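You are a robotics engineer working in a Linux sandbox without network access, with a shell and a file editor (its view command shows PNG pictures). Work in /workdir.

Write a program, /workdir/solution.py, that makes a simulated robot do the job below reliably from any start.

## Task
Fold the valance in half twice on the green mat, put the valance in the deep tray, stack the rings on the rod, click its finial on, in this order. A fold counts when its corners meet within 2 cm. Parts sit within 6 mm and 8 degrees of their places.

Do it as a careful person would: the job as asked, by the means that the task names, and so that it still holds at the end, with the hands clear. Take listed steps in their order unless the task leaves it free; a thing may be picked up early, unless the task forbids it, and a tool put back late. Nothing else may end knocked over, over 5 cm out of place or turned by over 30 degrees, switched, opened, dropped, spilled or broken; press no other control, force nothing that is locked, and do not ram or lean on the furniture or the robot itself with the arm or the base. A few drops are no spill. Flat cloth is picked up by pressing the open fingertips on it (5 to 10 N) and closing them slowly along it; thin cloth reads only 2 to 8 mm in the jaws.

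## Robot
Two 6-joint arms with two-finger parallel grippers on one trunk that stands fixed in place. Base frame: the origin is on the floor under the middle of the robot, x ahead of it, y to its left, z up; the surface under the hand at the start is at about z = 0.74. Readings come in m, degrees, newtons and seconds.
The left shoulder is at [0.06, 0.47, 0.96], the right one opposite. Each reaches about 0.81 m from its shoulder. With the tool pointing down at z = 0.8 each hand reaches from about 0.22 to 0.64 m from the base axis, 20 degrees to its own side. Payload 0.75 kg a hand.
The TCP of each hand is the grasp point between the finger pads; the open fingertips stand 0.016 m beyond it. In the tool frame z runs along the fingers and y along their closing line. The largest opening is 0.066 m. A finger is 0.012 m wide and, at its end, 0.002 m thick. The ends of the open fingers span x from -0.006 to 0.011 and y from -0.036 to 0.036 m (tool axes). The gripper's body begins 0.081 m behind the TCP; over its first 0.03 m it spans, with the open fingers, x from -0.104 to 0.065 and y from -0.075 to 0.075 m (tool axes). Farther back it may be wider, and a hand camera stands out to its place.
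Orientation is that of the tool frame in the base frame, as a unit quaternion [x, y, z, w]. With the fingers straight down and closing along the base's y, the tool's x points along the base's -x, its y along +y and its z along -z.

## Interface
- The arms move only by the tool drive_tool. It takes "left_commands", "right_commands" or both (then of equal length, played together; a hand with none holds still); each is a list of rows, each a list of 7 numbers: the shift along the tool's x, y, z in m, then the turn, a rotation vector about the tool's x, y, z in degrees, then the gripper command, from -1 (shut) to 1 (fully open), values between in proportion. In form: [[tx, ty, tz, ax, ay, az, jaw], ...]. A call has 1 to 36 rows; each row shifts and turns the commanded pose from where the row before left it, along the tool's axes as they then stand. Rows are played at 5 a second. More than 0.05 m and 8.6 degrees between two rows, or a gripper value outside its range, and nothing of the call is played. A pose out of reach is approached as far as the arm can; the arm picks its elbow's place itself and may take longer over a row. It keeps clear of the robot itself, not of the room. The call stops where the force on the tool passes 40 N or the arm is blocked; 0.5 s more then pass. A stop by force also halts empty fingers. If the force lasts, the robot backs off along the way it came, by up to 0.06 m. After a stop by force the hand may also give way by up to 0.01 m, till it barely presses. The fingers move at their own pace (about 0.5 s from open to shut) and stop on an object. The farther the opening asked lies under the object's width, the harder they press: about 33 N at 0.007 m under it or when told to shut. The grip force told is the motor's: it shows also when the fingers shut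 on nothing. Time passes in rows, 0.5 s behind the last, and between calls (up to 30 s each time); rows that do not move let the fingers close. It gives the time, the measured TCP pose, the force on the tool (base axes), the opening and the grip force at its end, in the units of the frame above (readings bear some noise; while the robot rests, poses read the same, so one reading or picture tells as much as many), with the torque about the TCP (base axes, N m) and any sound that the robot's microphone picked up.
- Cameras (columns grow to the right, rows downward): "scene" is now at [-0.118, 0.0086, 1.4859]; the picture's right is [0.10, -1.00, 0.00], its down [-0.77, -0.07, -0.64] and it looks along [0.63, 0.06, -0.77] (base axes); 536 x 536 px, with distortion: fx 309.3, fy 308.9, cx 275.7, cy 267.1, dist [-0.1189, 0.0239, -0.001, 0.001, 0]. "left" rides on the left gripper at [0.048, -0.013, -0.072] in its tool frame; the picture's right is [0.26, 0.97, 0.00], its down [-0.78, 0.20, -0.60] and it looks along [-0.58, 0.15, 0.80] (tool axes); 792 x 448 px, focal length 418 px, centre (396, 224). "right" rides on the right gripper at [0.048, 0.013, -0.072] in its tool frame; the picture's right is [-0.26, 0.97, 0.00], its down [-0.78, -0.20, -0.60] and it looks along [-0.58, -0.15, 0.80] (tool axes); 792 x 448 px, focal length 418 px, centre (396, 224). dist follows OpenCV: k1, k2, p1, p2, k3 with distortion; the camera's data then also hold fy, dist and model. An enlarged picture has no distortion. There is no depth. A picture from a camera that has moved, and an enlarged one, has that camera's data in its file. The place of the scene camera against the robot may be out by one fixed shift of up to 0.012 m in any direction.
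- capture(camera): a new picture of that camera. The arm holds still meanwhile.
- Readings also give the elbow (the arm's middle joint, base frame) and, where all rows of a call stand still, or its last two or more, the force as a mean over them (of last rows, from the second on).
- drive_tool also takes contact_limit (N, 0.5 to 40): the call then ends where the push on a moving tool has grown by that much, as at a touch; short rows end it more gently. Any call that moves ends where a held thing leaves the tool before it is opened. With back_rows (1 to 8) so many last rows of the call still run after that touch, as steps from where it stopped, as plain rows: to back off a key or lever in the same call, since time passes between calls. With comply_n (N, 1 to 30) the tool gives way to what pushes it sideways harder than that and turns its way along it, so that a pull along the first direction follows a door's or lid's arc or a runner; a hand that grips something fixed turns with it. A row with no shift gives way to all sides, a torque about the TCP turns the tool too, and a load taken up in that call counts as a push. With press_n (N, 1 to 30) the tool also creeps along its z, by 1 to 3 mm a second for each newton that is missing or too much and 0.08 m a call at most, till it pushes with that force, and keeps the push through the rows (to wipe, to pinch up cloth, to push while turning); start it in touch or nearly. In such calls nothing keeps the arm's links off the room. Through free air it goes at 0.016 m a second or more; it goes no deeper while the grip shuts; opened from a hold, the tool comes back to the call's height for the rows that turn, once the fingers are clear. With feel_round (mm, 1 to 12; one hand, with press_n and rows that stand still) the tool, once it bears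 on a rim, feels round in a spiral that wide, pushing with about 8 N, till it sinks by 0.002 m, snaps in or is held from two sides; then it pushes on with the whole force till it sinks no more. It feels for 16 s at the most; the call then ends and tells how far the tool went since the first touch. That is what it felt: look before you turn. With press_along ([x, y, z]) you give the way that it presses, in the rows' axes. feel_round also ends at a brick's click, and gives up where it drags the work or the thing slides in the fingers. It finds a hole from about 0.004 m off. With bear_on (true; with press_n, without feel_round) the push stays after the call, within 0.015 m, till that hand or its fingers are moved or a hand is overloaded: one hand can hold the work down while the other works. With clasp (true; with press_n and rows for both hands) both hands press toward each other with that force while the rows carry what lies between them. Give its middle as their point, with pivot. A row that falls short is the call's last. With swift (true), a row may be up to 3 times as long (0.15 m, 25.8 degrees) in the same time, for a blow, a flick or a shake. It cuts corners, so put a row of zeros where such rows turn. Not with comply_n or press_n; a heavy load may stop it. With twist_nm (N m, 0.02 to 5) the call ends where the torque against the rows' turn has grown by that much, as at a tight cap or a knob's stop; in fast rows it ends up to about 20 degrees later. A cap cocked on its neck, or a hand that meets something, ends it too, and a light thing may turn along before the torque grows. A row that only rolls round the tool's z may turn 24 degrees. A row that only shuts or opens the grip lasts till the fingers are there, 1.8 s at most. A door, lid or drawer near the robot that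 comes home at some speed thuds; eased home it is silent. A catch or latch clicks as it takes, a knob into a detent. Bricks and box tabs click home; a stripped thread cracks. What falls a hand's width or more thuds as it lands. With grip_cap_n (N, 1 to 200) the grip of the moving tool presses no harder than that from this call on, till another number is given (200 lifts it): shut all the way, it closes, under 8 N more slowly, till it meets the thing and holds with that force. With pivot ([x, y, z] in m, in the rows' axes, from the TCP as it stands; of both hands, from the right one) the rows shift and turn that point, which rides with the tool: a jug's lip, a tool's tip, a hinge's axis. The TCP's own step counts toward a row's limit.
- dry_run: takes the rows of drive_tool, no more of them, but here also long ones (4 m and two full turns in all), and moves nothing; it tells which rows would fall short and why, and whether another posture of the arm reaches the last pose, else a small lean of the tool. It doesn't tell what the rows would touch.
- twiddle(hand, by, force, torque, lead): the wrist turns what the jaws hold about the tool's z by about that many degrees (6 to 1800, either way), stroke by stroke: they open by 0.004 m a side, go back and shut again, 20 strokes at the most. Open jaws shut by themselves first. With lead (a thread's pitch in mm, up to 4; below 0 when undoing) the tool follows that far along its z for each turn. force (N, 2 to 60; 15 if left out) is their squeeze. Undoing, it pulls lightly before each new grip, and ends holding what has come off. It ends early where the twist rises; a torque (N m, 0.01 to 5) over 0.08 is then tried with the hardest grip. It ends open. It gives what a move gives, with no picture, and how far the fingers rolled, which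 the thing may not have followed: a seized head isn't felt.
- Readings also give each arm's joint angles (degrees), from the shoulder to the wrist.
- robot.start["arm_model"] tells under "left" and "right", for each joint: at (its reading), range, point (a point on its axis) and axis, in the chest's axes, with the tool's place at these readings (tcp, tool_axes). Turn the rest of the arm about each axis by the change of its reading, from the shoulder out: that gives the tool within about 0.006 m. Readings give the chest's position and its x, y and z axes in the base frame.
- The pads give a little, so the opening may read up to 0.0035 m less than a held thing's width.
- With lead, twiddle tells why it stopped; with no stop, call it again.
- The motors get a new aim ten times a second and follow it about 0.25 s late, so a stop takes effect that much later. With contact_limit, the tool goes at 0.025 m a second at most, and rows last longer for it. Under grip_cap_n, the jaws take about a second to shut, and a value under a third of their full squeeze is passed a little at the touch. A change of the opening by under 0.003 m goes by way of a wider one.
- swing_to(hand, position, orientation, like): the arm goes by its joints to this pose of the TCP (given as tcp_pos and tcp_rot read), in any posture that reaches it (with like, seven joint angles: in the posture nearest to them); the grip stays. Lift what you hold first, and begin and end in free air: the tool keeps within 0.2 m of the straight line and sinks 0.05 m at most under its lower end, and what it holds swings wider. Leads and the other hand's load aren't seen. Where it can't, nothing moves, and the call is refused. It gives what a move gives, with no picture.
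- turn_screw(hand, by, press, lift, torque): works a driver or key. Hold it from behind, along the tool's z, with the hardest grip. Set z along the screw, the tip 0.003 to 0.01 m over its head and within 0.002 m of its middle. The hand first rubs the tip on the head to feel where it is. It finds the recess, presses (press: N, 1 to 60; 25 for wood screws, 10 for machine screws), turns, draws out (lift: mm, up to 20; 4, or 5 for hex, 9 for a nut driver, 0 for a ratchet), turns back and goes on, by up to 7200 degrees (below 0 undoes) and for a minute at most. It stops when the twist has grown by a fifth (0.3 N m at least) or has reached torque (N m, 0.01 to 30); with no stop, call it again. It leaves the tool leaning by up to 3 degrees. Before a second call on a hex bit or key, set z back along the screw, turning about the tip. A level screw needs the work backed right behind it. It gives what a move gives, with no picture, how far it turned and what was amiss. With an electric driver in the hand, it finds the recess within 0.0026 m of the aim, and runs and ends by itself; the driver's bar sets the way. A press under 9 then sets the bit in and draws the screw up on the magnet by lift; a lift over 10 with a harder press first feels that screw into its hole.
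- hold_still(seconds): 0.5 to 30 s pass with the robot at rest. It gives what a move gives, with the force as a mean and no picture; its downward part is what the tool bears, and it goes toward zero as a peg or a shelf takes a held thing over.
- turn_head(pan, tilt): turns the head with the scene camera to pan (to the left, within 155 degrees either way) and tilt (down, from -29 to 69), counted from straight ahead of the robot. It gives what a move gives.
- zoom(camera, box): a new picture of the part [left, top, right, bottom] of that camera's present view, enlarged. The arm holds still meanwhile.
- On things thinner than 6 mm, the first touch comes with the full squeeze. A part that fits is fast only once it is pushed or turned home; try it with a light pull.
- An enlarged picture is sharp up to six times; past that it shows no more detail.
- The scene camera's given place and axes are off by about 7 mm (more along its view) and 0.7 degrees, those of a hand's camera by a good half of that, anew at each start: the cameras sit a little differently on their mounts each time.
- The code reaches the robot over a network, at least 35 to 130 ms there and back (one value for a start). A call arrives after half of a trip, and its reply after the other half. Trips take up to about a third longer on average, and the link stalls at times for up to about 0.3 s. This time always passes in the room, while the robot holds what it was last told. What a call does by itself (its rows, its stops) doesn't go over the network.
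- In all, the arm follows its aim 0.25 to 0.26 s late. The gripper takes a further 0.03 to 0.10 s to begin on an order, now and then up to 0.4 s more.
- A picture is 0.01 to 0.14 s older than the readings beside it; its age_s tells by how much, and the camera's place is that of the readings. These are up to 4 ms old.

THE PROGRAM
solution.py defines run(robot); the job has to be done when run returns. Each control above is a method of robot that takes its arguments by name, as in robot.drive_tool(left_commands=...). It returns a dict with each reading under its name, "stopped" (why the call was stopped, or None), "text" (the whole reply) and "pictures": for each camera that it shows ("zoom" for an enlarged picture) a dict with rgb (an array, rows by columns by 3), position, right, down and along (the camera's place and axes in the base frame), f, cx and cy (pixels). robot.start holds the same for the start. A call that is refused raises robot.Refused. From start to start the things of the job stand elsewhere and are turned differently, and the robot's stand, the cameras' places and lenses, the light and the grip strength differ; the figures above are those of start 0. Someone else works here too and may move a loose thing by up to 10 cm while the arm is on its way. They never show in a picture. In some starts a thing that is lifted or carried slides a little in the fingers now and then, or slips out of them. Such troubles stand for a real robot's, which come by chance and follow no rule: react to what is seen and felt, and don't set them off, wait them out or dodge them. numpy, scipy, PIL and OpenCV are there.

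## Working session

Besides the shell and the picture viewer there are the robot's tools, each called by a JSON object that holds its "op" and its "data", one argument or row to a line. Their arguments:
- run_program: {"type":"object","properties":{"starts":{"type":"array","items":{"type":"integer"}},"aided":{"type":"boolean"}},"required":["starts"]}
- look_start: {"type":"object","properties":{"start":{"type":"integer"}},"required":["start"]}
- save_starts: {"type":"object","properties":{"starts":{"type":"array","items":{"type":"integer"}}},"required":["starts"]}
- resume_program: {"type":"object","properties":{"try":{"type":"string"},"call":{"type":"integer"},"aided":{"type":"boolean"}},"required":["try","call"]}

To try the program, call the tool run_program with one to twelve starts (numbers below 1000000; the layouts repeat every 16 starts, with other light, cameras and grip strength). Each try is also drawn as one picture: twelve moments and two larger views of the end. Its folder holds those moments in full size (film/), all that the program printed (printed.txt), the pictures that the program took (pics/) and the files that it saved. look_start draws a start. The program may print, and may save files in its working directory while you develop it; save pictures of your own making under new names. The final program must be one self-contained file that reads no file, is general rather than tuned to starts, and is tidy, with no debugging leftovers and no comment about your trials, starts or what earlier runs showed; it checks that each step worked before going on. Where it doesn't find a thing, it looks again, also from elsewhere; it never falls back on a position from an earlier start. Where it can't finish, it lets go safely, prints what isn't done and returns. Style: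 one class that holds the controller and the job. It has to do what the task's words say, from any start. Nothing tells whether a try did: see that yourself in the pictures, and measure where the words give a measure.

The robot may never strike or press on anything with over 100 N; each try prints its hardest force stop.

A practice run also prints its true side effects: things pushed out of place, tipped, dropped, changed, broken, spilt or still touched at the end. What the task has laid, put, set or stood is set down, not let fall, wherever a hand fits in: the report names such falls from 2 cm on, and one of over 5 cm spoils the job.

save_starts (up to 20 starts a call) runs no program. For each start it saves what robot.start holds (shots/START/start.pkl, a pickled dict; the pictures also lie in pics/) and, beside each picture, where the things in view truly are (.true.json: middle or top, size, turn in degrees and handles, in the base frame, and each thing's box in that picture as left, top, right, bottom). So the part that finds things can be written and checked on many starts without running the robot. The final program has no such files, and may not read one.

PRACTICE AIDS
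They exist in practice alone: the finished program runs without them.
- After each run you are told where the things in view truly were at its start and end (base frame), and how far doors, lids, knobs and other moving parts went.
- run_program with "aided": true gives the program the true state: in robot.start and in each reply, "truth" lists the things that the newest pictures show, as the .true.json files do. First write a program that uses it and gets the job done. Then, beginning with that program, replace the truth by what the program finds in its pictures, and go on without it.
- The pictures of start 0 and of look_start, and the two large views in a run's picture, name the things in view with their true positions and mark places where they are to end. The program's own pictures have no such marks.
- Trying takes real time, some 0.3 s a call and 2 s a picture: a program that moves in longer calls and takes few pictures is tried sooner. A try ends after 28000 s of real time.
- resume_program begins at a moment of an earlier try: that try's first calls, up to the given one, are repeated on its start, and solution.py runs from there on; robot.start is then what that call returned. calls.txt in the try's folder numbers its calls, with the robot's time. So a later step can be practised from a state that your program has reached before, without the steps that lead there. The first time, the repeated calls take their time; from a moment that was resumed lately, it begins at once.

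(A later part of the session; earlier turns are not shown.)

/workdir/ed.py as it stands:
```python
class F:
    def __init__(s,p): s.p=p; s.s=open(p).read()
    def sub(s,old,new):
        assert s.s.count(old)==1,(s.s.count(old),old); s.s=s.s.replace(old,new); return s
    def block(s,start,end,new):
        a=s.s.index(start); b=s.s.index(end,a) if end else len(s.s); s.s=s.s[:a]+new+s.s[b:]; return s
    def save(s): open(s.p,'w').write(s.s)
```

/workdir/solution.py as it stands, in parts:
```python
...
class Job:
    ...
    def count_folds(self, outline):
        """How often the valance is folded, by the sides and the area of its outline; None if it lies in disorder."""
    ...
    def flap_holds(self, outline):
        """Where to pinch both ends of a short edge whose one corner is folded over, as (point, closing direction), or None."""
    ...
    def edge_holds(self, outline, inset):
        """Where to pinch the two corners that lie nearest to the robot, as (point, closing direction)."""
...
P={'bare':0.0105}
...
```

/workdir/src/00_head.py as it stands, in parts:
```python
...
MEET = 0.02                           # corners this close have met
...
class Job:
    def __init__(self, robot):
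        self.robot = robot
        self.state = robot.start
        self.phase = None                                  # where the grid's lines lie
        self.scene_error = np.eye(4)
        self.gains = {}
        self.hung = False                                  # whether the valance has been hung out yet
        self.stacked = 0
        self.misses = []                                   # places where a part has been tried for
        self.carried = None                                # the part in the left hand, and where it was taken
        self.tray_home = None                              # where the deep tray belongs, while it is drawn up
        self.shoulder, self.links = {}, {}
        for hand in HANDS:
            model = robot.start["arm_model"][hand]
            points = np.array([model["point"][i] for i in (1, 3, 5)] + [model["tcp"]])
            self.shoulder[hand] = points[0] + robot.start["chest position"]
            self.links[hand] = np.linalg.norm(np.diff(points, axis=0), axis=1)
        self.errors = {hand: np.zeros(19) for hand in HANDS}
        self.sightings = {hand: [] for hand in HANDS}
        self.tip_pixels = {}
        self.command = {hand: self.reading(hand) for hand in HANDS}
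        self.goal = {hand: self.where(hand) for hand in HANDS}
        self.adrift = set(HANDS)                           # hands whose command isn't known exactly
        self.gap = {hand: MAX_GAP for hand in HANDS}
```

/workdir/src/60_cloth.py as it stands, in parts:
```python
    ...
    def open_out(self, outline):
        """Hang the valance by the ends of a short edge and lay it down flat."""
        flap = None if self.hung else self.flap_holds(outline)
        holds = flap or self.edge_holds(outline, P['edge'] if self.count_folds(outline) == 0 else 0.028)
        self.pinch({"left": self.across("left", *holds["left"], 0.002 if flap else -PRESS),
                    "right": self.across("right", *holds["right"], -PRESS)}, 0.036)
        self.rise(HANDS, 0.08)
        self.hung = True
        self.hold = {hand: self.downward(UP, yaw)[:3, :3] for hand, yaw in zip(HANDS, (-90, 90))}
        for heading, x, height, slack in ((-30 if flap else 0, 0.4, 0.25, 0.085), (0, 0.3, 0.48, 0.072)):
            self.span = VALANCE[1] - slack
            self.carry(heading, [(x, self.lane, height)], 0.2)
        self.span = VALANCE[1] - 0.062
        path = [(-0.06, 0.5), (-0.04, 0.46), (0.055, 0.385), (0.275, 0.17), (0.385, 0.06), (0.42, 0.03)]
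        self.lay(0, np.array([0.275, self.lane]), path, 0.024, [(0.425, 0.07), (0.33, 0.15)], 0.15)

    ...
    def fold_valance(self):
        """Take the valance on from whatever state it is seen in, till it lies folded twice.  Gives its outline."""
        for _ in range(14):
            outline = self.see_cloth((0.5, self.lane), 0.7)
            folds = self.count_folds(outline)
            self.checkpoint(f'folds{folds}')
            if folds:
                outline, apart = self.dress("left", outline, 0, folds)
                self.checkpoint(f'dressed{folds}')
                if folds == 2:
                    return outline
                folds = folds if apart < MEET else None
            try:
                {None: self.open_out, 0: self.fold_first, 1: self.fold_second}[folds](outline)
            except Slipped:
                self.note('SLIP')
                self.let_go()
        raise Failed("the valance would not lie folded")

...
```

```bash
cd /workdir && cat src/70_rings.py; cat e53.py; cat seq.py
```

```text
    # ------------------------------------------------------------------ rings and finial

    def survey(self):
        """Park the left hand and note the rod, the rings on it, the small tray, the wall and the loose parts."""
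        self.park("left")
        centre = np.array([0.48, 0.42])
        view = self.scene_view(self.at(centre, 0), 0.65)
        rod = self.find(view, "rod", centre, 0.3, pixel=0.001)
        if rod is None:
            rod = self.search("rod")
        if rod is None:
            raise Failed("the rod is not to be seen")
        self.rod = rod
        self.ring_tray = self.find_tray(view, "ring tray", np.array([0.36, 0.36]))
        rgb, places = self.top_view(view, (0.5, 0.6), 0.4, pixel=0.002)
        self.wall = places[0, np.argmax(self.is_mat(rgb).mean(axis=0) > 0.3), 1] + 0.012
        self.count_rings()
        view = self.without(view, "rod", self.at(self.rod, 0))
        self.loose = [(kind, place) for kind in PARTS for score, place, _ in self.locate(view, kind, centre, 0.3, 0.002, pixel=0.001)
                      if score > LIKE_ENOUGH[kind] and place[1] < self.wall - 0.02]

    def count_rings(self):
        """Count the rings on the rod: each shows a little more brown beside the shaft than the one under it."""
        view = self.scene_view(self.at(self.rod, 0.04), 0.2)
        likeness = self.likeness("ring", view["rgb"], 0.0004)[0]
        for _ in range(2):
            rod = self.find(view, "rod", self.rod, 0.008)
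            self.rod = self.rod if rod is None else rod
            covered = self.silhouette(view, self.shape("rod")[2:], self.at(self.rod, 0))
            for self.stacked in range(7):
                ring = self.silhouette(view, self.shape("ring"), self.at(self.rod, BASE_HEIGHT + self.stacked * RING_HEIGHT))
                if likeness[ring > covered].sum() <= 0:
                    break
                covered |= ring

    def search(self, kind, wide=True):
        """Look for a thing from elsewhere: behind the rod and over the mat with the hand camera, and all over with the head."""
        spots = [] if kind == "rod" else [(self.rod + (0.09, 0.02), -60)]
        if wide:
            spots += [((x, y), -20) for x in (0.33, 0.52, 0.7) for y in (0.48, 0.28, 0.08)]
        for spot, yaw in spots:
            pose = self.downward(self.at(spot, 0), yaw) @ self.pose((0.09, 0, -0.16))
            pose[0, 3] = max(pose[0, 3], 0.26)
            self.move({"left": self.reachable("left", pose)}, speed=0.25, rest=1)
            view = self.hand_view("left")
            if kind != "rod":
                view = self.without(view, "rod", self.at(self.rod, 0))
            for score, place, _ in self.locate(view, kind, np.array(spot), 0.12, pixel=0.001):
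                if score > LIKE_ENOUGH[kind] + 0.15 and not self.given_up(place):
                    return place
        return None

    def given_up(self, place):
        return sum(np.linalg.norm(place - other) < 0.015 for other in self.misses) >= 3

    def in_ring_tray(self, places):
        """How far places lie inside the small tray's outer edge."""
        if self.ring_tray is None:
            return np.full(np.shape(places)[:-1], -1.0)
        centre, yaw = self.ring_tray
        return (RING_TRAY[:2] / 2 - np.abs((places - centre) @ self.turn(np.radians(yaw) * UP)[:2, :2])).min(axis=-1)

    def floor_at(self, place):
        """Height of what a part at this place lies on."""
        return TRAY_FLOOR * (self.in_ring_tray(place) > 0)

    def rim_room(self, pose, gap, place):
        """How far the fingertips stay from the small tray's rim, on the side of the part at place."""
        tips = np.array([(x, y * (gap / 2 + 0.002), 0, 1) for x in (-0.006, 0.006) for y in (-1, 1)]) @ pose.T
        if tips[:, 2].min() > MAT_Z + RING_TRAY[2] + 0.001:
            return 1.0
        inside = self.in_ring_tray(tips[:, :2])
        return inside.min() - TRAY_RIM if self.floor_at(place) else -inside.max()

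    def crowding(self, pose, gap, place):
        """How close the left hand comes, at this pose, to all but the part at place."""
        fingers = [(x * (0.006 + 0.2 * up), y * (gap / 2 + 0.003 + 0.4 * up), -up)
                   for up in np.arange(0, 0.1, 0.01) for x in (-1, 0, 1) for y in (-1, 1)]
        body = [(x, y, -0.097) for x in np.linspace(-0.107, 0.062, 10) for y in np.linspace(-0.075, 0.075, 9)]
        camera = [(x, y, -0.078) for x in (0.035, 0.06) for y in (-0.035, -0.013, 0.01)]
        points = np.array(fingers + body + camera) @ pose[:3, :3].T + pose[:3, 3] - MAT_Z * UP
        posts = [(*self.rod, BASE_RADIUS, BASE_HEIGHT), (*self.rod, SHAFT_RADIUS, PEG_TOP)]
        posts += [(*other, PARTS[kind][0], 2 * PARTS[kind][1] + self.floor_at(other))
                  for kind, other in self.loose if np.linalg.norm(other - place) > 0.025]
        posts = np.array(posts)[:, None]
        room = np.maximum(np.linalg.norm(points[:, :2] - posts[..., :2], axis=2) - posts[..., 2], points[:, 2] - posts[..., 3])
        cost = 10 * max(0.016 - min(room.min(), self.wall - points[:, 1].max()), 0)
        cost += 10 * max(0.178 - points[points[:, 2] < 0.13, 0].min(initial=1), 0)
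        return cost + 3 * np.clip(0.005 - self.rim_room(pose, gap, place), 0, 0.007)

    def grasp_pose(self, kind, place, yaw, lean):
        """The pose that has the part's widest girth between the pads and the fingertips just off the floor."""
        middle, clearance = PARTS[kind][1:]
        pose = self.downward(self.at(place, self.floor_at(place) + middle), yaw, lean)
        return self.shifted(pose, (middle - clearance - 0.005 * np.linalg.norm(pose[:2, 2])) / -pose[2, 2] * pose[:3, 2])

    def hover_pose(self, grasp):
        """A pose above all things from which the hand camera has the place of a grasp between the fingers."""
        hover = grasp @ self.pose((0.04, 0, -0.11))
        hover[2, 3] = MAT_Z + PEG_TOP + 0.025
        return hover

    def choose_grasp(self, kind, place, gap):
        """The yaw and lean that keep the hand clear of other things and let it reach both the part and the rod."""
        upright = self.downward(self.at(self.rod, PEG_TOP + 0.012), self.bearing("left", self.rod))
        needed = self.apart(upright, self.reachable("left", upright))[1]
        choices = []
        for yaw in range(-110, 111, 10):
            for lean in (-10, -5, 0, 3, 6, 10, 15, 20, 25, 30, 35):
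                grasp = self.grasp_pose(kind, place, yaw, lean)
                poses = [self.hover_pose(grasp), self.shifted(grasp, 0.03 * UP), grasp]
                if max(self.wrist_span("left", pose) for pose in poses) <= REACH:
                    cost = sum(self.crowding(pose, gap, place) for pose in poses[::2])
                    cost += 0.00005 * abs(yaw - self.bearing("left", place)) + 0.00003 * (lean - needed) ** 2
                    choices.append((cost + (0.003 if kind == "finial" else 0.0005) * max(needed - lean, 0), yaw, lean, poses))
        for _, yaw, lean, poses in sorted(choices, key=lambda choice: choice[0])[:25]:
            if self.can_reach("left", poses):
                return yaw, lean
        return None

    def holds(self, kind):
        return abs(self.state["left_finger_gap"] - 2 * PARTS[kind][0] + 0.001) < 0.005

    def nudge(self, grasp, shift):
        """Put the shut fingertips into a ring and slide it along."""
        path = [self.shifted(grasp, np.r_[part * shift, height]) for part, height in ((0, 0.1), (0, 0.03), (0, 0.001), (1, 0.001))]
        self.move({"left": [self.reachable("left", pose) for pose in path[:2]]}, speed=0.15, gap=0.002)
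        self.move({"left": [self.reachable("left", pose) for pose in path[2:]]}, speed=0.04, rest=1)
        self.move({"left": [self.reachable("left", self.shifted(grasp, np.r_[0.85 * shift, height])) for height in (0.001, 0.1)]},
                  speed=0.15)

    def pick_up(self, kind, place):
        """Take a part with the left hand.  Gives the hand's pose there and the place of the part's foot in the hand, or None."""
        gap = 2 * PARTS[kind][0] + 0.012
        angles = self.choose_grasp(kind, place, gap)
        self.note(kind, place*1000, angles)
        if angles is None:
            return None
        self.move({"left": self.hover_pose(self.grasp_pose(kind, place, *angles))}, speed=0.25, gap=gap, rest=1)
        view = self.without(self.hand_view("left"), "rod", self.at(self.rod, 0))
        self.dbh(kind, view, place)
        place = self.find(view, kind, place, 0.02, self.floor_at(place))
        if place is None:
            self.note('not there'); self.snap('nothere',size=0,hands=['left'])
            return None
        grasp = self.grasp_pose(kind, place, *angles)
        if kind == "ring" and self.floor_at(place) and self.rim_room(grasp, gap, place) < 0.001:
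            self.note('nudge')
            self.nudge(grasp, 0.032 * self.unit(self.ring_tray[0] - place))
            return None
        above = self.reachable("left", self.shifted(grasp, 0.1 * UP))
        self.move({"left": [above, self.shifted(grasp, 0.03 * UP)]}, speed=0.15)
        self.move({"left": grasp}, speed=0.05, rest=1)
        self.settle(["left"], 0.0015, 1)
        for cap in (12, 200):
            self.grip(["left"], 0.0, grip_cap_n=cap)
        taken, held = self.where("left"), self.holds(kind)
        if not held:
            self.st('missed',['left'])
            self.grip(["left"], gap)
        self.move({"left": [self.shifted(grasp, 0.03 * UP), above]}, speed=0.15)
        self.anchor("left")
        foot = self.at(place, self.floor_at(place))
        return (grasp, np.linalg.inv(taken) @ self.pose(foot, self.turn(np.radians(angles[0]) * UP))) if held else None

    def over_rod(self, held, height, back=0.0):
        """The hand's pose that holds a part upright with its foot at this height on the rod's axis, or short of it."""
        frame = self.pose(self.at(self.rod, height), self.turn(np.radians(self.bearing("left", self.rod)) * UP))
        frame = frame @ self.pose((-back, 0, 0))
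        for lean in np.radians(np.arange(30)):
            pose = frame @ self.pose(axes=self.turn((0, -lean, 0))) @ np.linalg.inv(held)
            if self.wrist_span("left", pose) <= REACH:
                break
        return pose

    def take_aim(self, kind, held):
        """Look from just short of the rod at both it and the part.  Gives the part's place in the hand, or None."""
        self.move({"left": self.over_rod(held, PEG_TOP + 0.02, 0.08 if kind == "ring" else 0.14)}, rest=1)
        view = self.hand_view("left")
        hand = view["pose"] @ np.linalg.inv(self.mounted(view["mount"], self.errors["left"])) @ self.pose(TIP)
        foot = (hand @ held)[:3, 3]
        ray, matches = self.unit(foot - view["pose"][:3, 3]), []
        for slide in np.arange(-0.005, 0.0091, 0.001):
            near = foot + slide * ray
            matches += [(score - 4 * abs(slide), np.r_[place, near[2]])
                        for score, place, _ in self.locate(view, kind, near, 0.01, near[2] - MAT_Z, pixel=0.0003)]
        score, foot = max(matches, key=lambda match: match[0], default=(0, None))
        self.note(np.array([m[0] for m in matches])*100)
        if score < LIKE_ENOUGH[kind] or not self.holds(kind):
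            return None
        rod = self.find(self.without(view, kind, foot), "rod", self.rod, 0.015)
        self.dbg(kind, view, hand, held, foot, rod)
        if rod is None:
            return None
        self.rod = rod
        return self.pose((np.linalg.inv(hand) @ np.r_[foot, 1])[:3], held[:3, :3])

    def put_back(self):
        """Set what the left hand holds down where it was taken."""
        (kind, grasp), self.carried = self.carried, None
        if self.state["left_finger_gap"] < 0.003:
            return
        self.move({"left": [self.reachable("left", self.shifted(grasp, 0.11 * UP)), self.shifted(grasp, 0.03 * UP)]})
        self.move({"left": self.shifted(grasp, 0.001 * UP)}, speed=0.05, rest=1)
        self.grip(["left"], 2 * PARTS[kind][0] + 0.012, 2)
        self.move({"left": self.reachable("left", self.shifted(grasp, 0.11 * UP))}, speed=0.15)

    def bring(self, kind, place):
        """Fetch a part and hold it just over the rod's peg.  Gives its pose in the hand, or None."""
        self.misses.append(place)
        taken = self.pick_up(kind, place)
        if taken is None:
            return None
        self.carried, held = (kind, taken[0]), taken[1]
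        for _ in range(3):
            aimed = self.take_aim(kind, held)
            if aimed is not None:
                self.move({"left": [self.over_rod(aimed, PEG_TOP + lift) for lift in (0.015, 0.003)]}, speed=0.1)
                self.settle(["left"], 0.0007)
            if not self.holds(kind):
                break
            if aimed is not None:
                return aimed
            self.survey()
        self.put_back()
        return None

    def leave_rod(self, kind, held):
        self.carried = None
        self.grip(["left"], 2 * PARTS[kind][0] + 0.014, 2)
        self.move({"left": [self.over_rod(held, height) for height in (SHAFT_TOP, PEG_TOP + 0.035)]}, speed=0.15)

    def stack_rings(self):
        expected = 0
        for _ in range(20):
            self.survey()
            rings = [place for kind, place in self.loose if kind == "ring" and not self.given_up(place)]
            expected = max(expected, self.stacked + len(rings))
            self.note('rings', self.stacked, len(rings))
            place = max(rings, key=lambda ring: ring[0]) if rings else self.search("ring", wide=self.stacked < expected)
            if place is None:
                break
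            held = self.bring("ring", place)
            if held is not None:
                heights = SHAFT_TOP - 0.008, BASE_HEIGHT + self.stacked * RING_HEIGHT + 0.001
                self.move({"left": [self.over_rod(held, height) for height in heights]}, speed=0.05, rest=1)
                self.st('ring down',['left'])
                self.leave_rod("ring", held)
        if self.stacked < expected or not expected:
            raise Failed(f"only {self.stacked} rings are on the rod")

    def finial_is_on(self):
        self.park("left")
        view = self.scene_view(self.at(self.rod, SHAFT_TOP), 0.2)
        return self.find(view, "finial", self.rod, 0.005, SHAFT_TOP) is not None

    def find_peg(self, held):
        """Lower the finial over the peg, trying round about while it stands on it.  Gives its place in the hand, or None."""
        for x, y in ((0, 0), (3, 0), (-3, 0), (0, 3), (0, -3), (6, 0), (-6, 0)):
            tried = held @ self.pose((x / 1000, y / 1000, 0))
            self.move({"left": self.over_rod(tried, PEG_TOP + 0.003)}, speed=0.05)
            self.settle(["left"], 0.0007)
            self.move({"left": self.over_rod(tried, SHAFT_TOP + 0.003)}, speed=0.02, rest=1)
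            self.st(f'peg {x} {y} foot {((self.where("left") @ held)[2, 3]-MAT_Z)*1000:.1f}',['left'])
            if (self.where("left") @ held)[2, 3] < MAT_Z + PEG_TOP - 0.004:
                return tried
            self.move({"left": self.over_rod(tried, PEG_TOP + 0.005)}, speed=0.05)
        return None

    def press_finial(self, held):
        """Press harder and harder till the finial snaps."""
        for depth in (0.008, 0.013, 0.018):
            self.move({"left": self.over_rod(held, SHAFT_TOP - depth)}, speed=0.02, rest=1)
            self.st('press',['left'])
            if any(sound in str(self.state.get("heard")) for sound in ("snap", "click")):
                return True
        return False

    def click_finial(self):
        for _ in range(6):
            self.survey()
            balls = [place for kind, place in self.loose if kind == "finial" and not self.given_up(place)]
            place = balls[0] if balls else self.search("finial")
            if place is None:
                break
            held = self.bring("finial", place)
            if held is None:
                continue
            held = self.find_peg(held)
            if held is None:
                self.put_back()
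                continue
            clicked = self.press_finial(held)
            self.move({"left": self.over_rod(held, SHAFT_TOP - 0.002)}, speed=0.05)
            self.leave_rod("finial", held)
            self.note('clicked', clicked)
            if self.finial_is_on() and clicked:
                return
        raise Failed("the finial is not clicked on")
class T(Dev):
    def carry(self,*a,**k):
        super().carry(*a,**k); self.snap('c',(0.35,0.0),0.7)
        if k.get('rest'):
            self.state=self.robot.hold_still(seconds=3); self.snap('h',(0.35,0.0),0.7)
def run(robot):
    j=T.restore(robot,f'/workdir/runs/078_start308/ck_flat.pkl')
    see=lambda:j.see_cloth((0.5,j.lane),0.7)
    o=see(); j.fold_first(o); o=see()
import glob,sys,re,ast,numpy as np
for run in sum((sorted(glob.glob(f'/workdir/runs/{a}*'),key=lambda r:int(r.split('start')[-1])) for a in sys.argv[1:]),[]):
    L=open(run+'/log.txt').read().split('\n'); out=[run.split('/')[-1].replace('start','')]; last=None; fin={}
    for l in L:
        if l.startswith('variant'): out.append(re.sub(r"[{}' ]|0\.0+(?=[1-9])",'',l[8:]))
        if l.startswith('scooped'): out.append('sc'+'/'.join(re.findall(r'\], \S+, (\S+),',l)))
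        if l.startswith('bare'): out.append('b'+l[9:])
        if l.startswith(('FAILED','DONE','SLIP')): out.append(l)
        m=re.match(r'TRUTH (\w+) (\[\[.*\]\]) top (\S+) open (\S+) gaps (.*)',l)
        if m and m[1] in('open','f1','f2','in'):
            c=np.array(ast.literal_eval(m[2])); g=ast.literal_eval(m[5])
            if m[1]!=last: out.append('| '+m[1]); last=m[1]
            out.append(m[4] if m[1]=='open' else max(g[:2]) if m[1]=='f1' else f"{max(g)}{['AB','CD','AC','AD','BC','BD'][int(np.argmax(g))]}")
    p=open(run+'/printed.txt').read()
    if 'Traceback' in p: out.append(p.strip().split('\n')[-1])
    if 'OUT OF REACH' in p: out.append('OOR')
    print(*out)
```

```bash
cd /workdir && cat > /tmp/p.py <<'E'
import sys; sys.path.insert(0,'/workdir')
from ed import F
F('/workdir/src/00_head.py').sub('''        self.hung = False                                  # whether the valance has been hung out yet
''','''        self.hangs = 0                                     # how often the valance has been hung out, which turns it over
''').save()
f=F('/workdir/src/60_cloth.py')
f.sub('''        flap = None if self.hung else self.flap_holds(outline)
        holds = flap or self.edge_holds(outline, P['edge'] if self.count_folds(outline) == 0 else 0.028)
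''','''        flap = None if self.hangs else self.flap_holds(outline)
        holds = flap or self.edge_holds(outline, 0.01 if self.count_folds(outline) == 0 else 0.028)
''')
f.sub('''        self.hung = True
''','''        self.hangs += 1
''')
f.sub('''                folds = folds if apart < MEET else None
            try:
''','''                folds = folds if apart < MEET else None
            elif self.hangs and self.hangs % 2 == 0:
                folds = None
            try:
''')
f.sub('''        """Take the valance on from whatever state it is seen in, till it lies folded twice.  Gives its outline."""
''','''        """Take the valance on from whatever state it is seen in, till it lies folded twice.

        A poor first fold is hung out again; twice over, since the cloth's bias wants the same face up.
        """
''')
f.sub('''                if folds == 2:
                    return outline
''','''                if folds == 2:
                    return
''')
f.save()
E
python3 /tmp/p.py && python3 build.py && sed -n 75,330p solution.py
```

```text
unused methods ['on_level']
unused constants []
unused in arm_error {'hand'}
missing set()
1425 lines; longest 133
        self.command = {hand: self.reading(hand) for hand in HANDS}
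        self.goal = {hand: self.where(hand) for hand in HANDS}
        self.adrift = set(HANDS)                           # hands whose command isn't known exactly
        self.gap = {hand: MAX_GAP for hand in HANDS}

    # ------------------------------------------------------------------ geometry

    @staticmethod
    def pose(position=(0, 0, 0), axes=np.eye(3)):
        pose = np.eye(4)
        pose[:3, :3], pose[:3, 3] = axes, position
        return pose

    @staticmethod
    def turn(vector):
        return cv2.Rodrigues(np.asarray(vector, float))[0]

    @staticmethod
    def turn_of(axes):
        return Rotation.from_matrix(axes).as_rotvec()

    @staticmethod
    def unit(vector):
        vector = np.asarray(vector, float)
        return vector / max(np.linalg.norm(vector), 1e-12)

    @staticmethod
    def at(point, height):
        """The point over the given one at this height above the mat."""
        return np.array([point[0], point[1], MAT_Z + height])

    @staticmethod
    def left_of(direction):
        return np.array([-direction[1], direction[0]])

    @staticmethod
    def heading(yaw):
        return np.array([np.cos(np.radians(yaw)), np.sin(np.radians(yaw))])

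    @staticmethod
    def yaw_of(direction):
        return np.degrees(np.arctan2(direction[1], direction[0]))

    def shifted(self, pose, shift):
        return self.pose(pose[:3, 3] + shift, pose[:3, :3])

    def between(self, first, second, part):
        turn = self.turn_of(second[:3, :3] @ first[:3, :3].T)
        return self.pose(first[:3, 3] + part * (second[:3, 3] - first[:3, 3]),
                         self.turn(part * turn) @ first[:3, :3])

    def apart(self, first, second):
        """Distance and angle in degrees between two poses."""
        return (np.linalg.norm(second[:3, 3] - first[:3, 3]),
                np.degrees(np.linalg.norm(self.turn_of(first[:3, :3].T @ second[:3, :3]))))

    def downward(self, position, yaw=0.0, lean=0.0, roll=0.0):
        """Fingers down, the hand camera looking along yaw; the fingertips lean that way and roll to the left of it."""
        return self.pose(position, Rotation.from_euler("ZXY", [yaw, roll, 180 - lean], degrees=True).as_matrix())

    # ------------------------------------------------------------------ cameras

    def camera_pose(self, picture):
        axes = np.stack([picture["right"], picture["down"], picture["along"]], axis=1)
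        return self.pose(picture["position"], Rotation.from_matrix(axes).as_matrix())

    @staticmethod
    def rays(view, pixels):
        """Directions of pixels in the camera's own axes."""
        pixels = np.asarray(pixels, float).reshape(-1, 2) + 0.5
        return np.c_[(pixels - (view["cx"], view["cy"])) / view["f"], np.ones(len(pixels))]

    @staticmethod
    def project(view, points):
        local = (np.asarray(points, float) - view["pose"][:3, 3]) @ view["pose"][:3, :3]
        depth = np.maximum(local[..., 2:], 1e-3)
        return local[..., :2] / depth * view["f"] + (view["cx"] - 0.5, view["cy"] - 0.5)

    def on_level(self, view, pixels, height):
        """Where the rays of pixels meet the level at this height above the mat."""
        rays = self.rays(view, pixels) @ view["pose"][:3, :3].T
        origin = view["pose"][:3, 3]
        return origin + rays * (MAT_Z + height - origin[2]) / np.minimum(rays[:, 2:], -1e-3)

    @staticmethod
    def colours(rgb):
        """Logarithms of red, green and blue as multiples of the mat's."""
        return cv2.split(np.log((cv2.GaussianBlur(rgb, (0, 0), 0.8) + 3) / (MAT_RGB + 3)))

    def is_mat(self, rgb):
        red, green, blue = self.colours(rgb)
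        return (np.abs(red - green) < 0.24) & (np.abs(blue - green) < 0.2) & (green > -1.2)

    def balanced(self, camera, rgb):
        """The picture without the camera's colour cast; at first the mat is taken to be its greenest bright part."""
        rgb = rgb.astype(np.float32)
        if camera not in self.gains:
            red, green, blue = self.colours(cv2.GaussianBlur(rgb, (0, 0), 2))
            bright = green > np.percentile(green, 90) - 0.9
            tint = np.stack([red - green, blue - green], axis=-1)[bright]
            greenest = tint[:, 0] + 0.25 * tint[:, 1]
            self.gains[camera] = MAT_RGB / np.median(rgb[bright][greenest < np.percentile(greenest, 15)], axis=0)
        clipped = rgb > 248
        mat = self.is_mat(rgb * self.gains[camera]) & ~clipped.any(axis=2)
        if mat.mean() > 0.05:
            self.gains[camera] = MAT_RGB / np.median(rgb[mat], axis=0)
        rgb *= self.gains[camera]
        return np.where(clipped, rgb.max(axis=2, keepdims=True), rgb)

    def grid_marks(self, view):
        """Rays to the middles of the mat's lines, and the normals of the planes that hold the lines."""
        inside = ndimage.binary_erosion(self.is_mat(view["rgb"]), iterations=5)
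        if inside.sum() < 500:
            return np.zeros((0, 3)), np.zeros((0, 3))
        level = np.log(view["rgb"].sum(axis=2) + 30)
        gx, gy, gxx, gxy, gyy = (ndimage.gaussian_filter(level, 1.6, order=order)
                                 for order in ((0, 1), (1, 0), (0, 2), (1, 1), (2, 0)))
        weight = np.hypot((gxx - gyy) / 2, gxy) * inside * (gxx + gyy < 0)
        angle = np.arctan2(-cv2.GaussianBlur(2 * gxy * weight, (0, 0), 3),
                           -cv2.GaussianBlur((gxx - gyy) * weight, (0, 0), 3)) / 2
        nx, ny = np.cos(angle), np.sin(angle)
        bend = gxx * nx * nx + 2 * gxy * nx * ny + gyy * ny * ny
        offset = -(gx * nx + gy * ny) / np.minimum(bend, -1e-9)
        crest = inside & (bend < -3 * np.median(np.abs(bend[inside]))) & (np.abs(offset) < 0.6)
        _, labels, stats, _ = cv2.connectedComponentsWithStats(crest.astype(np.uint8))
        crest &= (stats[:, 4] >= 10)[labels]
        rows, columns = np.nonzero(crest)
        pixels = np.c_[columns + (offset * nx)[crest], rows + (offset * ny)[crest]]
        rays = self.rays(view, pixels)
        normals = np.cross(rays, self.rays(view, pixels + np.c_[-ny[crest], nx[crest]]))
        return rays, normals / np.linalg.norm(normals, axis=1, keepdims=True)

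    def level_by_grid(self, rays, normals, axes):
        """Camera axes in which the mat's lines run along x and y."""
        for width in (0.12, 0.08, 0.05, 0.04, 0.03, 0.03):
            turned = normals @ axes.T
            along = np.eye(3)[(np.abs(turned[:, 1]) < np.abs(turned[:, 0])).astype(int)]
            miss = (turned * along).sum(axis=1)
            weight = ((rays @ axes.T)[:, 2] < -0.3) / (1 + (miss / width) ** 2) ** 2
            slope = np.cross(turned, along)
            step = np.linalg.solve(slope.T @ (slope * weight[:, None]) + 0.3 * np.eye(3), slope.T @ (weight * miss))
            axes = self.turn(-step) @ axes
        return axes

    def fit_grid(self, views, guess, rough):
        """The pose near the guess from which the views show the mat's grid, or None."""
        rays, normals = (np.vstack(part) for part in zip(*map(self.grid_marks, views)))
        if len(rays) < 300:
            return None
        axes = self.level_by_grid(rays, normals, guess[:3, :3]) if rough else guess[:3, :3]
        turned = np.abs(normals @ axes.T)[:, :2]
        keep = (turned.min(axis=1) < 0.12) & ((rays @ axes.T)[:, 2] < -0.35)
        rays, across = rays[keep], turned[keep].argmax(axis=1)
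        if np.bincount(across, minlength=2).min() < 100:
            return None
        each, sides = np.arange(len(rays)), np.eye(3)[across]
        down = rays @ axes.T
        spread = down[:, :2] / -down[:, 2:]
        heights = guess[2, 3] - MAT_Z + np.arange(-0.025, 0.025, 0.001)
        waves = np.exp(2j * np.pi / GRID * np.outer(heights, spread[each, across]) - (spread ** 2).sum(axis=1) / 2)
        sums = waves @ sides[:, :2]
        best = np.abs(sums).sum(axis=1).argmax()
        place = np.r_[-np.angle(sums[best]) * GRID / (2 * np.pi), heights[best]]
        for width in (8, 6, 4, 3, 2, 1.5, 1, 1):
            down = rays @ axes.T
            spread = down[:, :2] / -down[:, 2:]
            slant = spread[each, across]
            miss = (place[across] + place[2] * slant + GRID / 2) % GRID - GRID / 2
            pixel = place[2] * np.sqrt((1 + (spread ** 2).sum(axis=1)) * (1 + slant ** 2)) / views[0]["f"]
            weight = 1 / (pixel * (1 + (miss / width / np.maximum(0.001, 0.7 * pixel)) ** 2)) ** 2
            push = place[2] * (sides + np.outer(slant, UP)) / -down[:, 2:]
            slope = np.c_[np.cross(down, push), sides[:, :2], slant]
            normal = slope.T @ (slope * weight[:, None]) + 1e3 * np.eye(6)
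            step = -np.linalg.solve(normal, slope.T @ (weight * miss))
            axes, place = self.turn(step[:3]) @ axes, place + step[3:]
        doubt = np.sqrt(np.diag(np.linalg.inv(normal)))
        if np.mean(np.abs(miss) < 1.2 * pixel) < 0.9 or doubt[:3].max() > 0.002 or doubt[3:].max() > 0.0012:
            return None
        if self.phase is None:
            self.phase = guess[:2, 3] - place[:2]
        shift = (place[:2] + self.phase - guess[:2, 3] + GRID / 2) % GRID - GRID / 2
        return self.pose(self.at(guess[:2, 3] + shift, place[2]), axes)

    # ------------------------------------------------------------------ arm model

    def reading(self, hand):
        return self.pose(self.state[hand + "_tcp_pos"], Rotation.from_quat(self.state[hand + "_tcp_rot"]).as_matrix())

    def joints(self, hand, tool):
        """Axis of each joint, and a point on it, with the tool at this pose and the elbow up."""
        upper, fore, palm = self.links[hand]
        shoulder, wrist = self.shoulder[hand], tool[:3, 3] - palm * tool[:3, 2]
        span = min(np.linalg.norm(wrist - shoulder), upper + fore - 1e-4)
        out = self.unit(wrist - shoulder)
        hinge = self.unit(np.cross(UP, out))
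        foot = (span ** 2 + upper ** 2 - fore ** 2) / (2 * span)
        elbow = shoulder + foot * out + np.sqrt(max(upper ** 2 - foot ** 2, 0)) * np.cross(out, hinge)
        forearm = self.unit(wrist - elbow)
        return [(UP, shoulder), (hinge, shoulder), (hinge, elbow), (forearm, wrist),
                (self.unit(np.cross(forearm, tool[:3, 2])), wrist), (tool[:3, 2], wrist)]

    def arm_error(self, hand, joints, errors):
        """The motion that takes the tool from where it is read to where it is."""
        shoulder, elbow = joints[0][1], joints[2][1]
        tilt = self.turn([*errors[9:11], 0])
        motion = self.pose(shoulder - tilt @ shoulder + errors[6:9], tilt)
        stretch = {2: errors[11] * self.unit(elbow - shoulder), 3: errors[12] * joints[3][0]}
        for index, (axis, point) in enumerate(joints):
            turn = self.turn(axis * errors[index])
            motion = motion @ self.pose(point - turn @ point + stretch.get(index, 0), turn)
        return motion

    def true_pose(self, hand, read):
        return self.arm_error(hand, self.joints(hand, read), self.errors[hand]) @ read @ self.pose(TIP)

    def command_for(self, hand, pose):
        tool = read = pose @ self.pose(-TIP)
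        for _ in range(4):
            read = np.linalg.inv(self.arm_error(hand, self.joints(hand, read), self.errors[hand])) @ tool
        return read

    def where(self, hand):
        return self.true_pose(hand, self.reading(hand))

    def mounted(self, mount, errors):
        """The hand camera's true pose in the tool frame, from the one that is told."""
        return self.pose(mount[:3, 3] + errors[13:16], self.turn(errors[16:19]) @ mount[:3, :3])

    def fit_arm(self, hand):
        """Joint offsets, link lengths and camera mount that explain all that the hand camera has seen."""
        usual = np.repeat([0.03, 0.06, 0.008, 0.005, 0.001, 0.005, 0.007], [3, 3, 3, 2, 2, 3, 3])

        def misses(errors):
            parts = [errors / usual]
            for read, joints, mount, seen in self.sightings[hand]:
                camera = self.arm_error(hand, joints, errors) @ read @ self.mounted(mount, errors)
                parts += [(camera[:3, 3] - seen[:3, 3]) / 0.0004,
                          cv2.Rodrigues(camera[:3, :3] @ seen[:3, :3].T)[0].ravel() / 0.0015]
            if hand in self.tip_pixels:
                view, pixels = self.tip_pixels[hand]
                camera = dict(view, pose=self.mounted(view["mount"], errors))
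                parts.append((self.project(camera, self.tip_corners(hand)) - pixels).ravel() / 2)
            return np.concatenate(parts)

        wanted = self.command_for(hand, self.goal[hand])
        self.errors[hand] = least_squares(misses, self.errors[hand], x_scale=usual, loss="soft_l1", f_scale=2,
                                          max_nfev=15).x
        self.goal[hand] = self.true_pose(hand, wanted)

    @staticmethod
    def tip_corners(hand):
        """The four inner corners of the open fingertips in the tool frame."""
        side = (MAX_GAP / 2 + 0.0006) * (1 if hand == "left" else -1)
        return TIP + [(0.0048, -side, 0), (-0.0048, -side, 0), (0.0048, side, 0), (-0.0048, side, 0)]

    def find_tips(self, hand, views):
```

```bash
cd /workdir && grep -n "on_level" src/* dev.py *.py | grep -v "^solution\|^e[0-9]\|^base" | cut -c1-120; grep -n "arm_error(" src/* dev.py | cut -c1-170
```

```text
src/20_cam.py:19:    def on_level(self, view, pixels, height):
t_aim.py:9:    v=pickle.load(open(f,'rb')); c=j.on_level(v,[(380,150)],0.01)[0][:2]
src/30_arm.py:19:    def arm_error(self, hand, joints, errors):
src/30_arm.py:31:        return self.arm_error(hand, self.joints(hand, read), self.errors[hand]) @ read @ self.pose(TIP)
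src/30_arm.py:36:            read = np.linalg.inv(self.arm_error(hand, self.joints(hand, read), self.errors[hand])) @ tool
src/30_arm.py:53:                camera = self.arm_error(hand, joints, errors) @ read @ self.mounted(mount, errors)
src/40_move.py:30:                led = self.arm_error(hand, joints, np.r_[-lag, np.zeros(13)]) @ wanted
src/50_look.py:8:        guess = self.arm_error(hand, joints, self.errors[hand]) @ read @ self.mounted(mount, self.errors[hand])
```

```bash
cd /workdir && sed -n 330,530p solution.py
```

```text
    def find_tips(self, hand, views):
        """Find the open fingertips: what stays dark in views of different backgrounds."""
        rgb = np.array([cv2.GaussianBlur(view["rgb"], (0, 0), 0.7) for view in views], np.float32)
        green = np.sort(rgb[..., 1] - 0.5 * rgb[..., 0], axis=0)[-2]
        dark = green < 0.55 * np.median(green[:60])
        flip = 1 if hand == "left" else -1
        expected = self.project(dict(views[0], pose=self.mounted(views[0]["mount"], self.errors[hand])),
                                self.tip_corners(hand))
        rows, columns = np.nonzero(ndimage.binary_opening(dark))
        points, pixels = np.c_[columns, rows], []
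        for near, way in zip(expected, ((1, -1), (1, 0.25), (-0.3, -1), (-1, -0.15))):
            close = points[np.abs(points - near).max(axis=1) < 55]
            if not len(close):
                return
            score = close @ (way[0] * flip, way[1])
            pixels.append(close[score > score.max() - 0.7].mean(axis=0))
        if np.abs(pixels - expected).max() < 45:
            self.tip_pixels[hand] = ({key: views[0][key] for key in ("f", "cx", "cy", "mount")}, np.array(pixels))

    # ------------------------------------------------------------------ moving

    def joint_change(self, joints, start, end):
        """The small turns of the joints that take the tool from start to end."""
        columns = [np.r_[np.cross(axis, start[:3, 3] - point), axis] for axis, point in joints]
        motion = np.r_[end[:3, 3] - start[:3, 3], self.turn_of(end[:3, :3] @ start[:3, :3].T)]
        return np.linalg.lstsq(np.transpose(columns), motion, rcond=3e-3)[0]

    @staticmethod
    def slack(joints):
        """How far each joint rests from its command after turning forward, and after turning back."""
        weight = joints[5][1] + 0.1 * joints[5][0]
        arm, forearm = (np.linalg.norm((weight - joints[index][1])[:2]) for index in (1, 2))
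        sag = [0, min(2.8 * arm - 0.24, 1.2), np.clip(7.7 * forearm - 1.5, 0.4, 1.4), 0, 0, 0.05]
        friction = [np.interp(arm, (0.35, 0.6), (0.35, 0.15)), min(0.1 + 1.3 * arm, 0.78), 0.5, 0.2, 0.18, 0.35]
        return np.radians(np.subtract(sag, friction)), np.radians(np.add(sag, friction))

    def commands(self, hand, poses, insist):
        """Commands that lead the poses by as much as the joints will stay behind."""
        last, command, commands = self.reading(hand), self.command[hand], []
        lag = self.joint_change(self.joints(hand, last), command, last)
        for pose in poses:
            if pose is not None:
                wanted = self.command_for(hand, pose)
                joints = self.joints(hand, wanted)
                low, high = self.slack(joints)
                if insist:
                    low, high = np.minimum(low, lag), np.maximum(high, lag)
                lag = np.clip(lag - 8 * self.joint_change(joints, last, wanted), low, high)
                led = self.arm_error(hand, joints, np.r_[-lag, np.zeros(13)]) @ wanted
                length, angle = self.apart(command, led)
                last, command = wanted, self.between(command, led, 1 / max(1, length / 0.049, angle / 8.4))
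            commands.append(command)
        return commands

    def row(self, start, end, gap):
        shift = start[:3, :3].T @ (end[:3, 3] - start[:3, 3])
        turn = np.degrees(self.turn_of(start[:3, :3].T @ end[:3, :3]))
        return [float(value) for value in (*shift, *turn, np.clip(2 * gap / MAX_GAP - 1, -1, 1))]

    def play(self, steps, insist=False, **options):
        """Play one call of (pose, gap) steps for each hand named; no pose holds still.  True if it ran to its end."""
        rows, ends = {}, {}
        for hand, own in steps.items():
            poses, gaps = zip(*own)
            commands = [self.command[hand]] + self.commands(hand, poses, insist)
            rows[hand + "_commands"] = [self.row(*step) for step in zip(commands, commands[1:], gaps)]
            ends[hand] = commands[-1]
        self.state = self.robot.drive_tool(**rows, **options)
        whole = not self.state["stopped"] and "out of reach" not in self.state["text"]
        for hand, own in steps.items():
            self.gap[hand] = own[-1][1]
            if whole and "press_n" not in options:
                self.command[hand] = ends[hand]
                self.goal[hand] = ([self.goal[hand]] + [pose for pose, _ in own if pose is not None])[-1]
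            else:
                self.command[hand], self.goal[hand] = self.reading(hand), self.where(hand)
                self.adrift.add(hand)
        return whole

    def move(self, paths, speed=0.2, gap=None, rest=0, **options):
        """Take the hands together through their lists of poses, the jaws going to gap on the way."""
        poses = {hand: [self.goal[hand]] + (path if isinstance(path, list) else [path]) for hand, path in paths.items()}
        steps = {hand: [] for hand in paths}
        for leg in range(len(next(iter(poses.values()))) - 1):
            length, angle = np.max([self.apart(*own[leg:leg + 2]) for own in poses.values()], axis=0)
            count = int(np.ceil(max(1, angle / 7.5, 5 * length / speed) - 1e-3))
            for hand, own in poses.items():
                steps[hand] += [(self.between(own[leg], own[leg + 1], (index + 1) / count),
                                 self.gap[hand] if gap is None else gap) for index in range(count)]
        steps = {hand: own + own[-1:] * rest for hand, own in steps.items()}
        for first in range(0, len(next(iter(steps.values()))), 36):
            if not self.play({hand: own[first:first + 36] for hand, own in steps.items()}, **options):
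                return False
        return True

    def settle(self, hands, within=0.001, tries=3):
        """Take out what the joints' friction has left between the hands and their goals."""
        for _ in range(tries):
            off = [hand for hand in hands if self.apart(self.where(hand), self.goal[hand])[0] > within]
            if not off:
                break
            self.play({hand: [(self.goal[hand], self.gap[hand])] for hand in off}, insist=True)

    def grip(self, hands, gap, rows=1, **options):
        """Bring the jaws to this gap, evenly over so many rows."""
        return self.play({hand: [(None, own) for own in np.linspace(self.gap[hand], gap, rows + 1)[1:]]
                          for hand in hands}, **options)

    def anchor(self, hand):
        """After a stop the robot's command isn't known exactly; in free air, set it anew."""
        if hand in self.adrift:
            command = self.command_for(hand, self.goal[hand])
            self.state = self.robot.swing_to(hand=hand, position=command[:3, 3].tolist(),
                                             orientation=Rotation.from_matrix(command[:3, :3]).as_quat().tolist(),
                                             like=list(map(float, self.state[hand + "_joint angles"])))
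            self.command[hand] = command
            self.adrift.remove(hand)

    def can_reach(self, hand, poses):
        commands = [self.command[hand]] + [self.command_for(hand, pose) for pose in poses]
        rows = [self.row(*step, self.gap[hand]) for step in zip(commands, commands[1:])]
        return "every row is in reach" in self.robot.dry_run(**{hand + "_commands": rows})

    def bearing(self, hand, place):
        return self.yaw_of(place[:2] - self.shoulder[hand][:2])

    def wrist_span(self, hand, pose):
        return np.linalg.norm(pose[:3, 3] - (self.links[hand][2] + TIP[2]) * pose[:3, 2] - self.shoulder[hand])

    def reachable(self, hand, pose, axis=None):
        """The pose, leaning about a level axis by as much as the arm needs to reach it; near the trunk, only sideways."""
        if axis is None:
            outward = (pose[:3, 3] - self.shoulder[hand]) * (np.clip(10 * pose[0, 3] - 3, 0, 1), 1, 0)
            axis = self.unit(np.cross(outward, UP))
        for lean in np.radians(np.arange(0, 65, 1)):
            leaning = self.pose(pose[:3, 3], self.turn(lean * axis) @ pose[:3, :3])
            forearm = self.joints(hand, leaning @ self.pose(-TIP))[3][0]
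            if self.wrist_span(hand, leaning) <= REACH and forearm @ leaning[:3, 2] > np.cos(WRIST_BEND):
                break
        return leaning

    def travel(self, poses, gap=None):
        """Go through free air to these poses, turning each wrist the way round that its range allows."""
        paths = {}
        for hand, pose in poses.items():
            ends = self.goal[hand], pose
            twists = [(self.yaw_of(-end[:, 0]) - self.bearing(hand, end[:3, 3]) + 180) % 360 - 180 for end in ends]
            middle = self.between(*ends, 0.5)
            if abs(twists[1] - twists[0]) > 60:
                middle = self.downward(middle[:3, 3], self.bearing(hand, middle[:3, 3]) + np.mean(twists))
            paths[hand] = [self.reachable(hand, middle), pose]
        self.move(paths, speed=0.25, gap=gap)
        for hand in poses:
            self.anchor(hand)

    def rest_pose(self, hand):
        side = 1 if hand == "left" else -1
        return self.downward(self.at((0.24, 0.44 * side), 0.3), -15 * side)

    def park(self, *hands):
        self.travel({hand: self.rest_pose(hand) for hand in hands})

    # ------------------------------------------------------------------ looking

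    def hand_view(self, hand, learn=True):
        """A picture of a hand's camera with its true pose; the grid in it improves the arm's model."""
        picture = self.robot.capture(camera=hand)["pictures"][hand]
        read, told = self.reading(hand), self.camera_pose(picture)
        mount, joints = np.linalg.inv(read) @ told, self.joints(hand, read)
        guess = self.arm_error(hand, joints, self.errors[hand]) @ read @ self.mounted(mount, self.errors[hand])
        view = dict(picture, rgb=self.balanced(hand, picture["rgb"]), mount=mount, pose=guess)
        seen = self.fit_grid([view], guess, rough=len(self.sightings[hand]) < 2)
        if seen is not None:
            view["pose"] = seen
            if learn:
                self.sightings[hand].append((read, joints, mount, seen))
                self.fit_arm(hand)
        return view

    def scene_view(self, centre, size):
        """An enlarged picture of the scene camera that is about size wide at centre."""
        head = self.head
        local = (centre - head["pose"][:3, 3]) @ head["pose"][:3, :3]
        lens = np.array([[head["f"], 0, head["cx"]], [0, head.get("fy", head["f"]), head["cy"]], [0, 0, 1]])
        middle = cv2.projectPoints(local[None], np.zeros(3), np.zeros(3), lens, head.get("dist"))[0].ravel()
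        limits = np.array(head["rgb"].shape[1::-1])
        half = np.clip(size / 2 * head["f"] / local[2], limits.min() / 12, limits.min() / 2)
        middle = np.clip(middle, half, limits - half)
        box = [int(round(value)) for value in (*(middle - half), *(middle + half))]
        picture = self.robot.zoom(camera="scene", box=box)["pictures"]["zoom"]
        return dict(picture, rgb=self.balanced("scene", picture["rgb"]), pose=self.camera_pose(picture) @ self.scene_error)

    def top_view(self, view, centre, size, height=0.0, pixel=0.001):
        """The view redrawn from above, and the place on the mat of each of its pixels."""
        steps = (np.arange(round(size / pixel)) + 0.5) * pixel - size / 2
        places = np.stack(np.meshgrid(centre[0] - steps, centre[1] - steps, indexing="ij"), axis=-1)
        pixels = self.project(view, np.dstack([places, np.full(places.shape[:2], MAT_Z + height)])).astype(np.float32)
        return cv2.remap(view["rgb"], pixels[..., 0], pixels[..., 1], cv2.INTER_LINEAR), places

    def calibrate(self):
        """Show each hand camera the mat from several poses, then set the scene camera right."""
```

```bash
cd /workdir && grep -n "press_n" src/* ; sed -i 's/def arm_error(self, hand, joints, errors)/def arm_error(self, joints, errors)/; s/self.arm_error(hand, /self.arm_error(/' src/*.py && python3 - <<'E'
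from ed import F
F('src/20_cam.py').block('    def on_level','    @staticmethod\n    def colours','').save()
F('src/40_move.py').sub('if whole and "press_n" not in options:','if whole:').save()
E
python3 build.py && cp solution.py v/final_a.py
```

```text
src/40_move.py:53:            if whole and "press_n" not in options:
unused methods []
unused constants []
missing set()
1419 lines; longest 133
```

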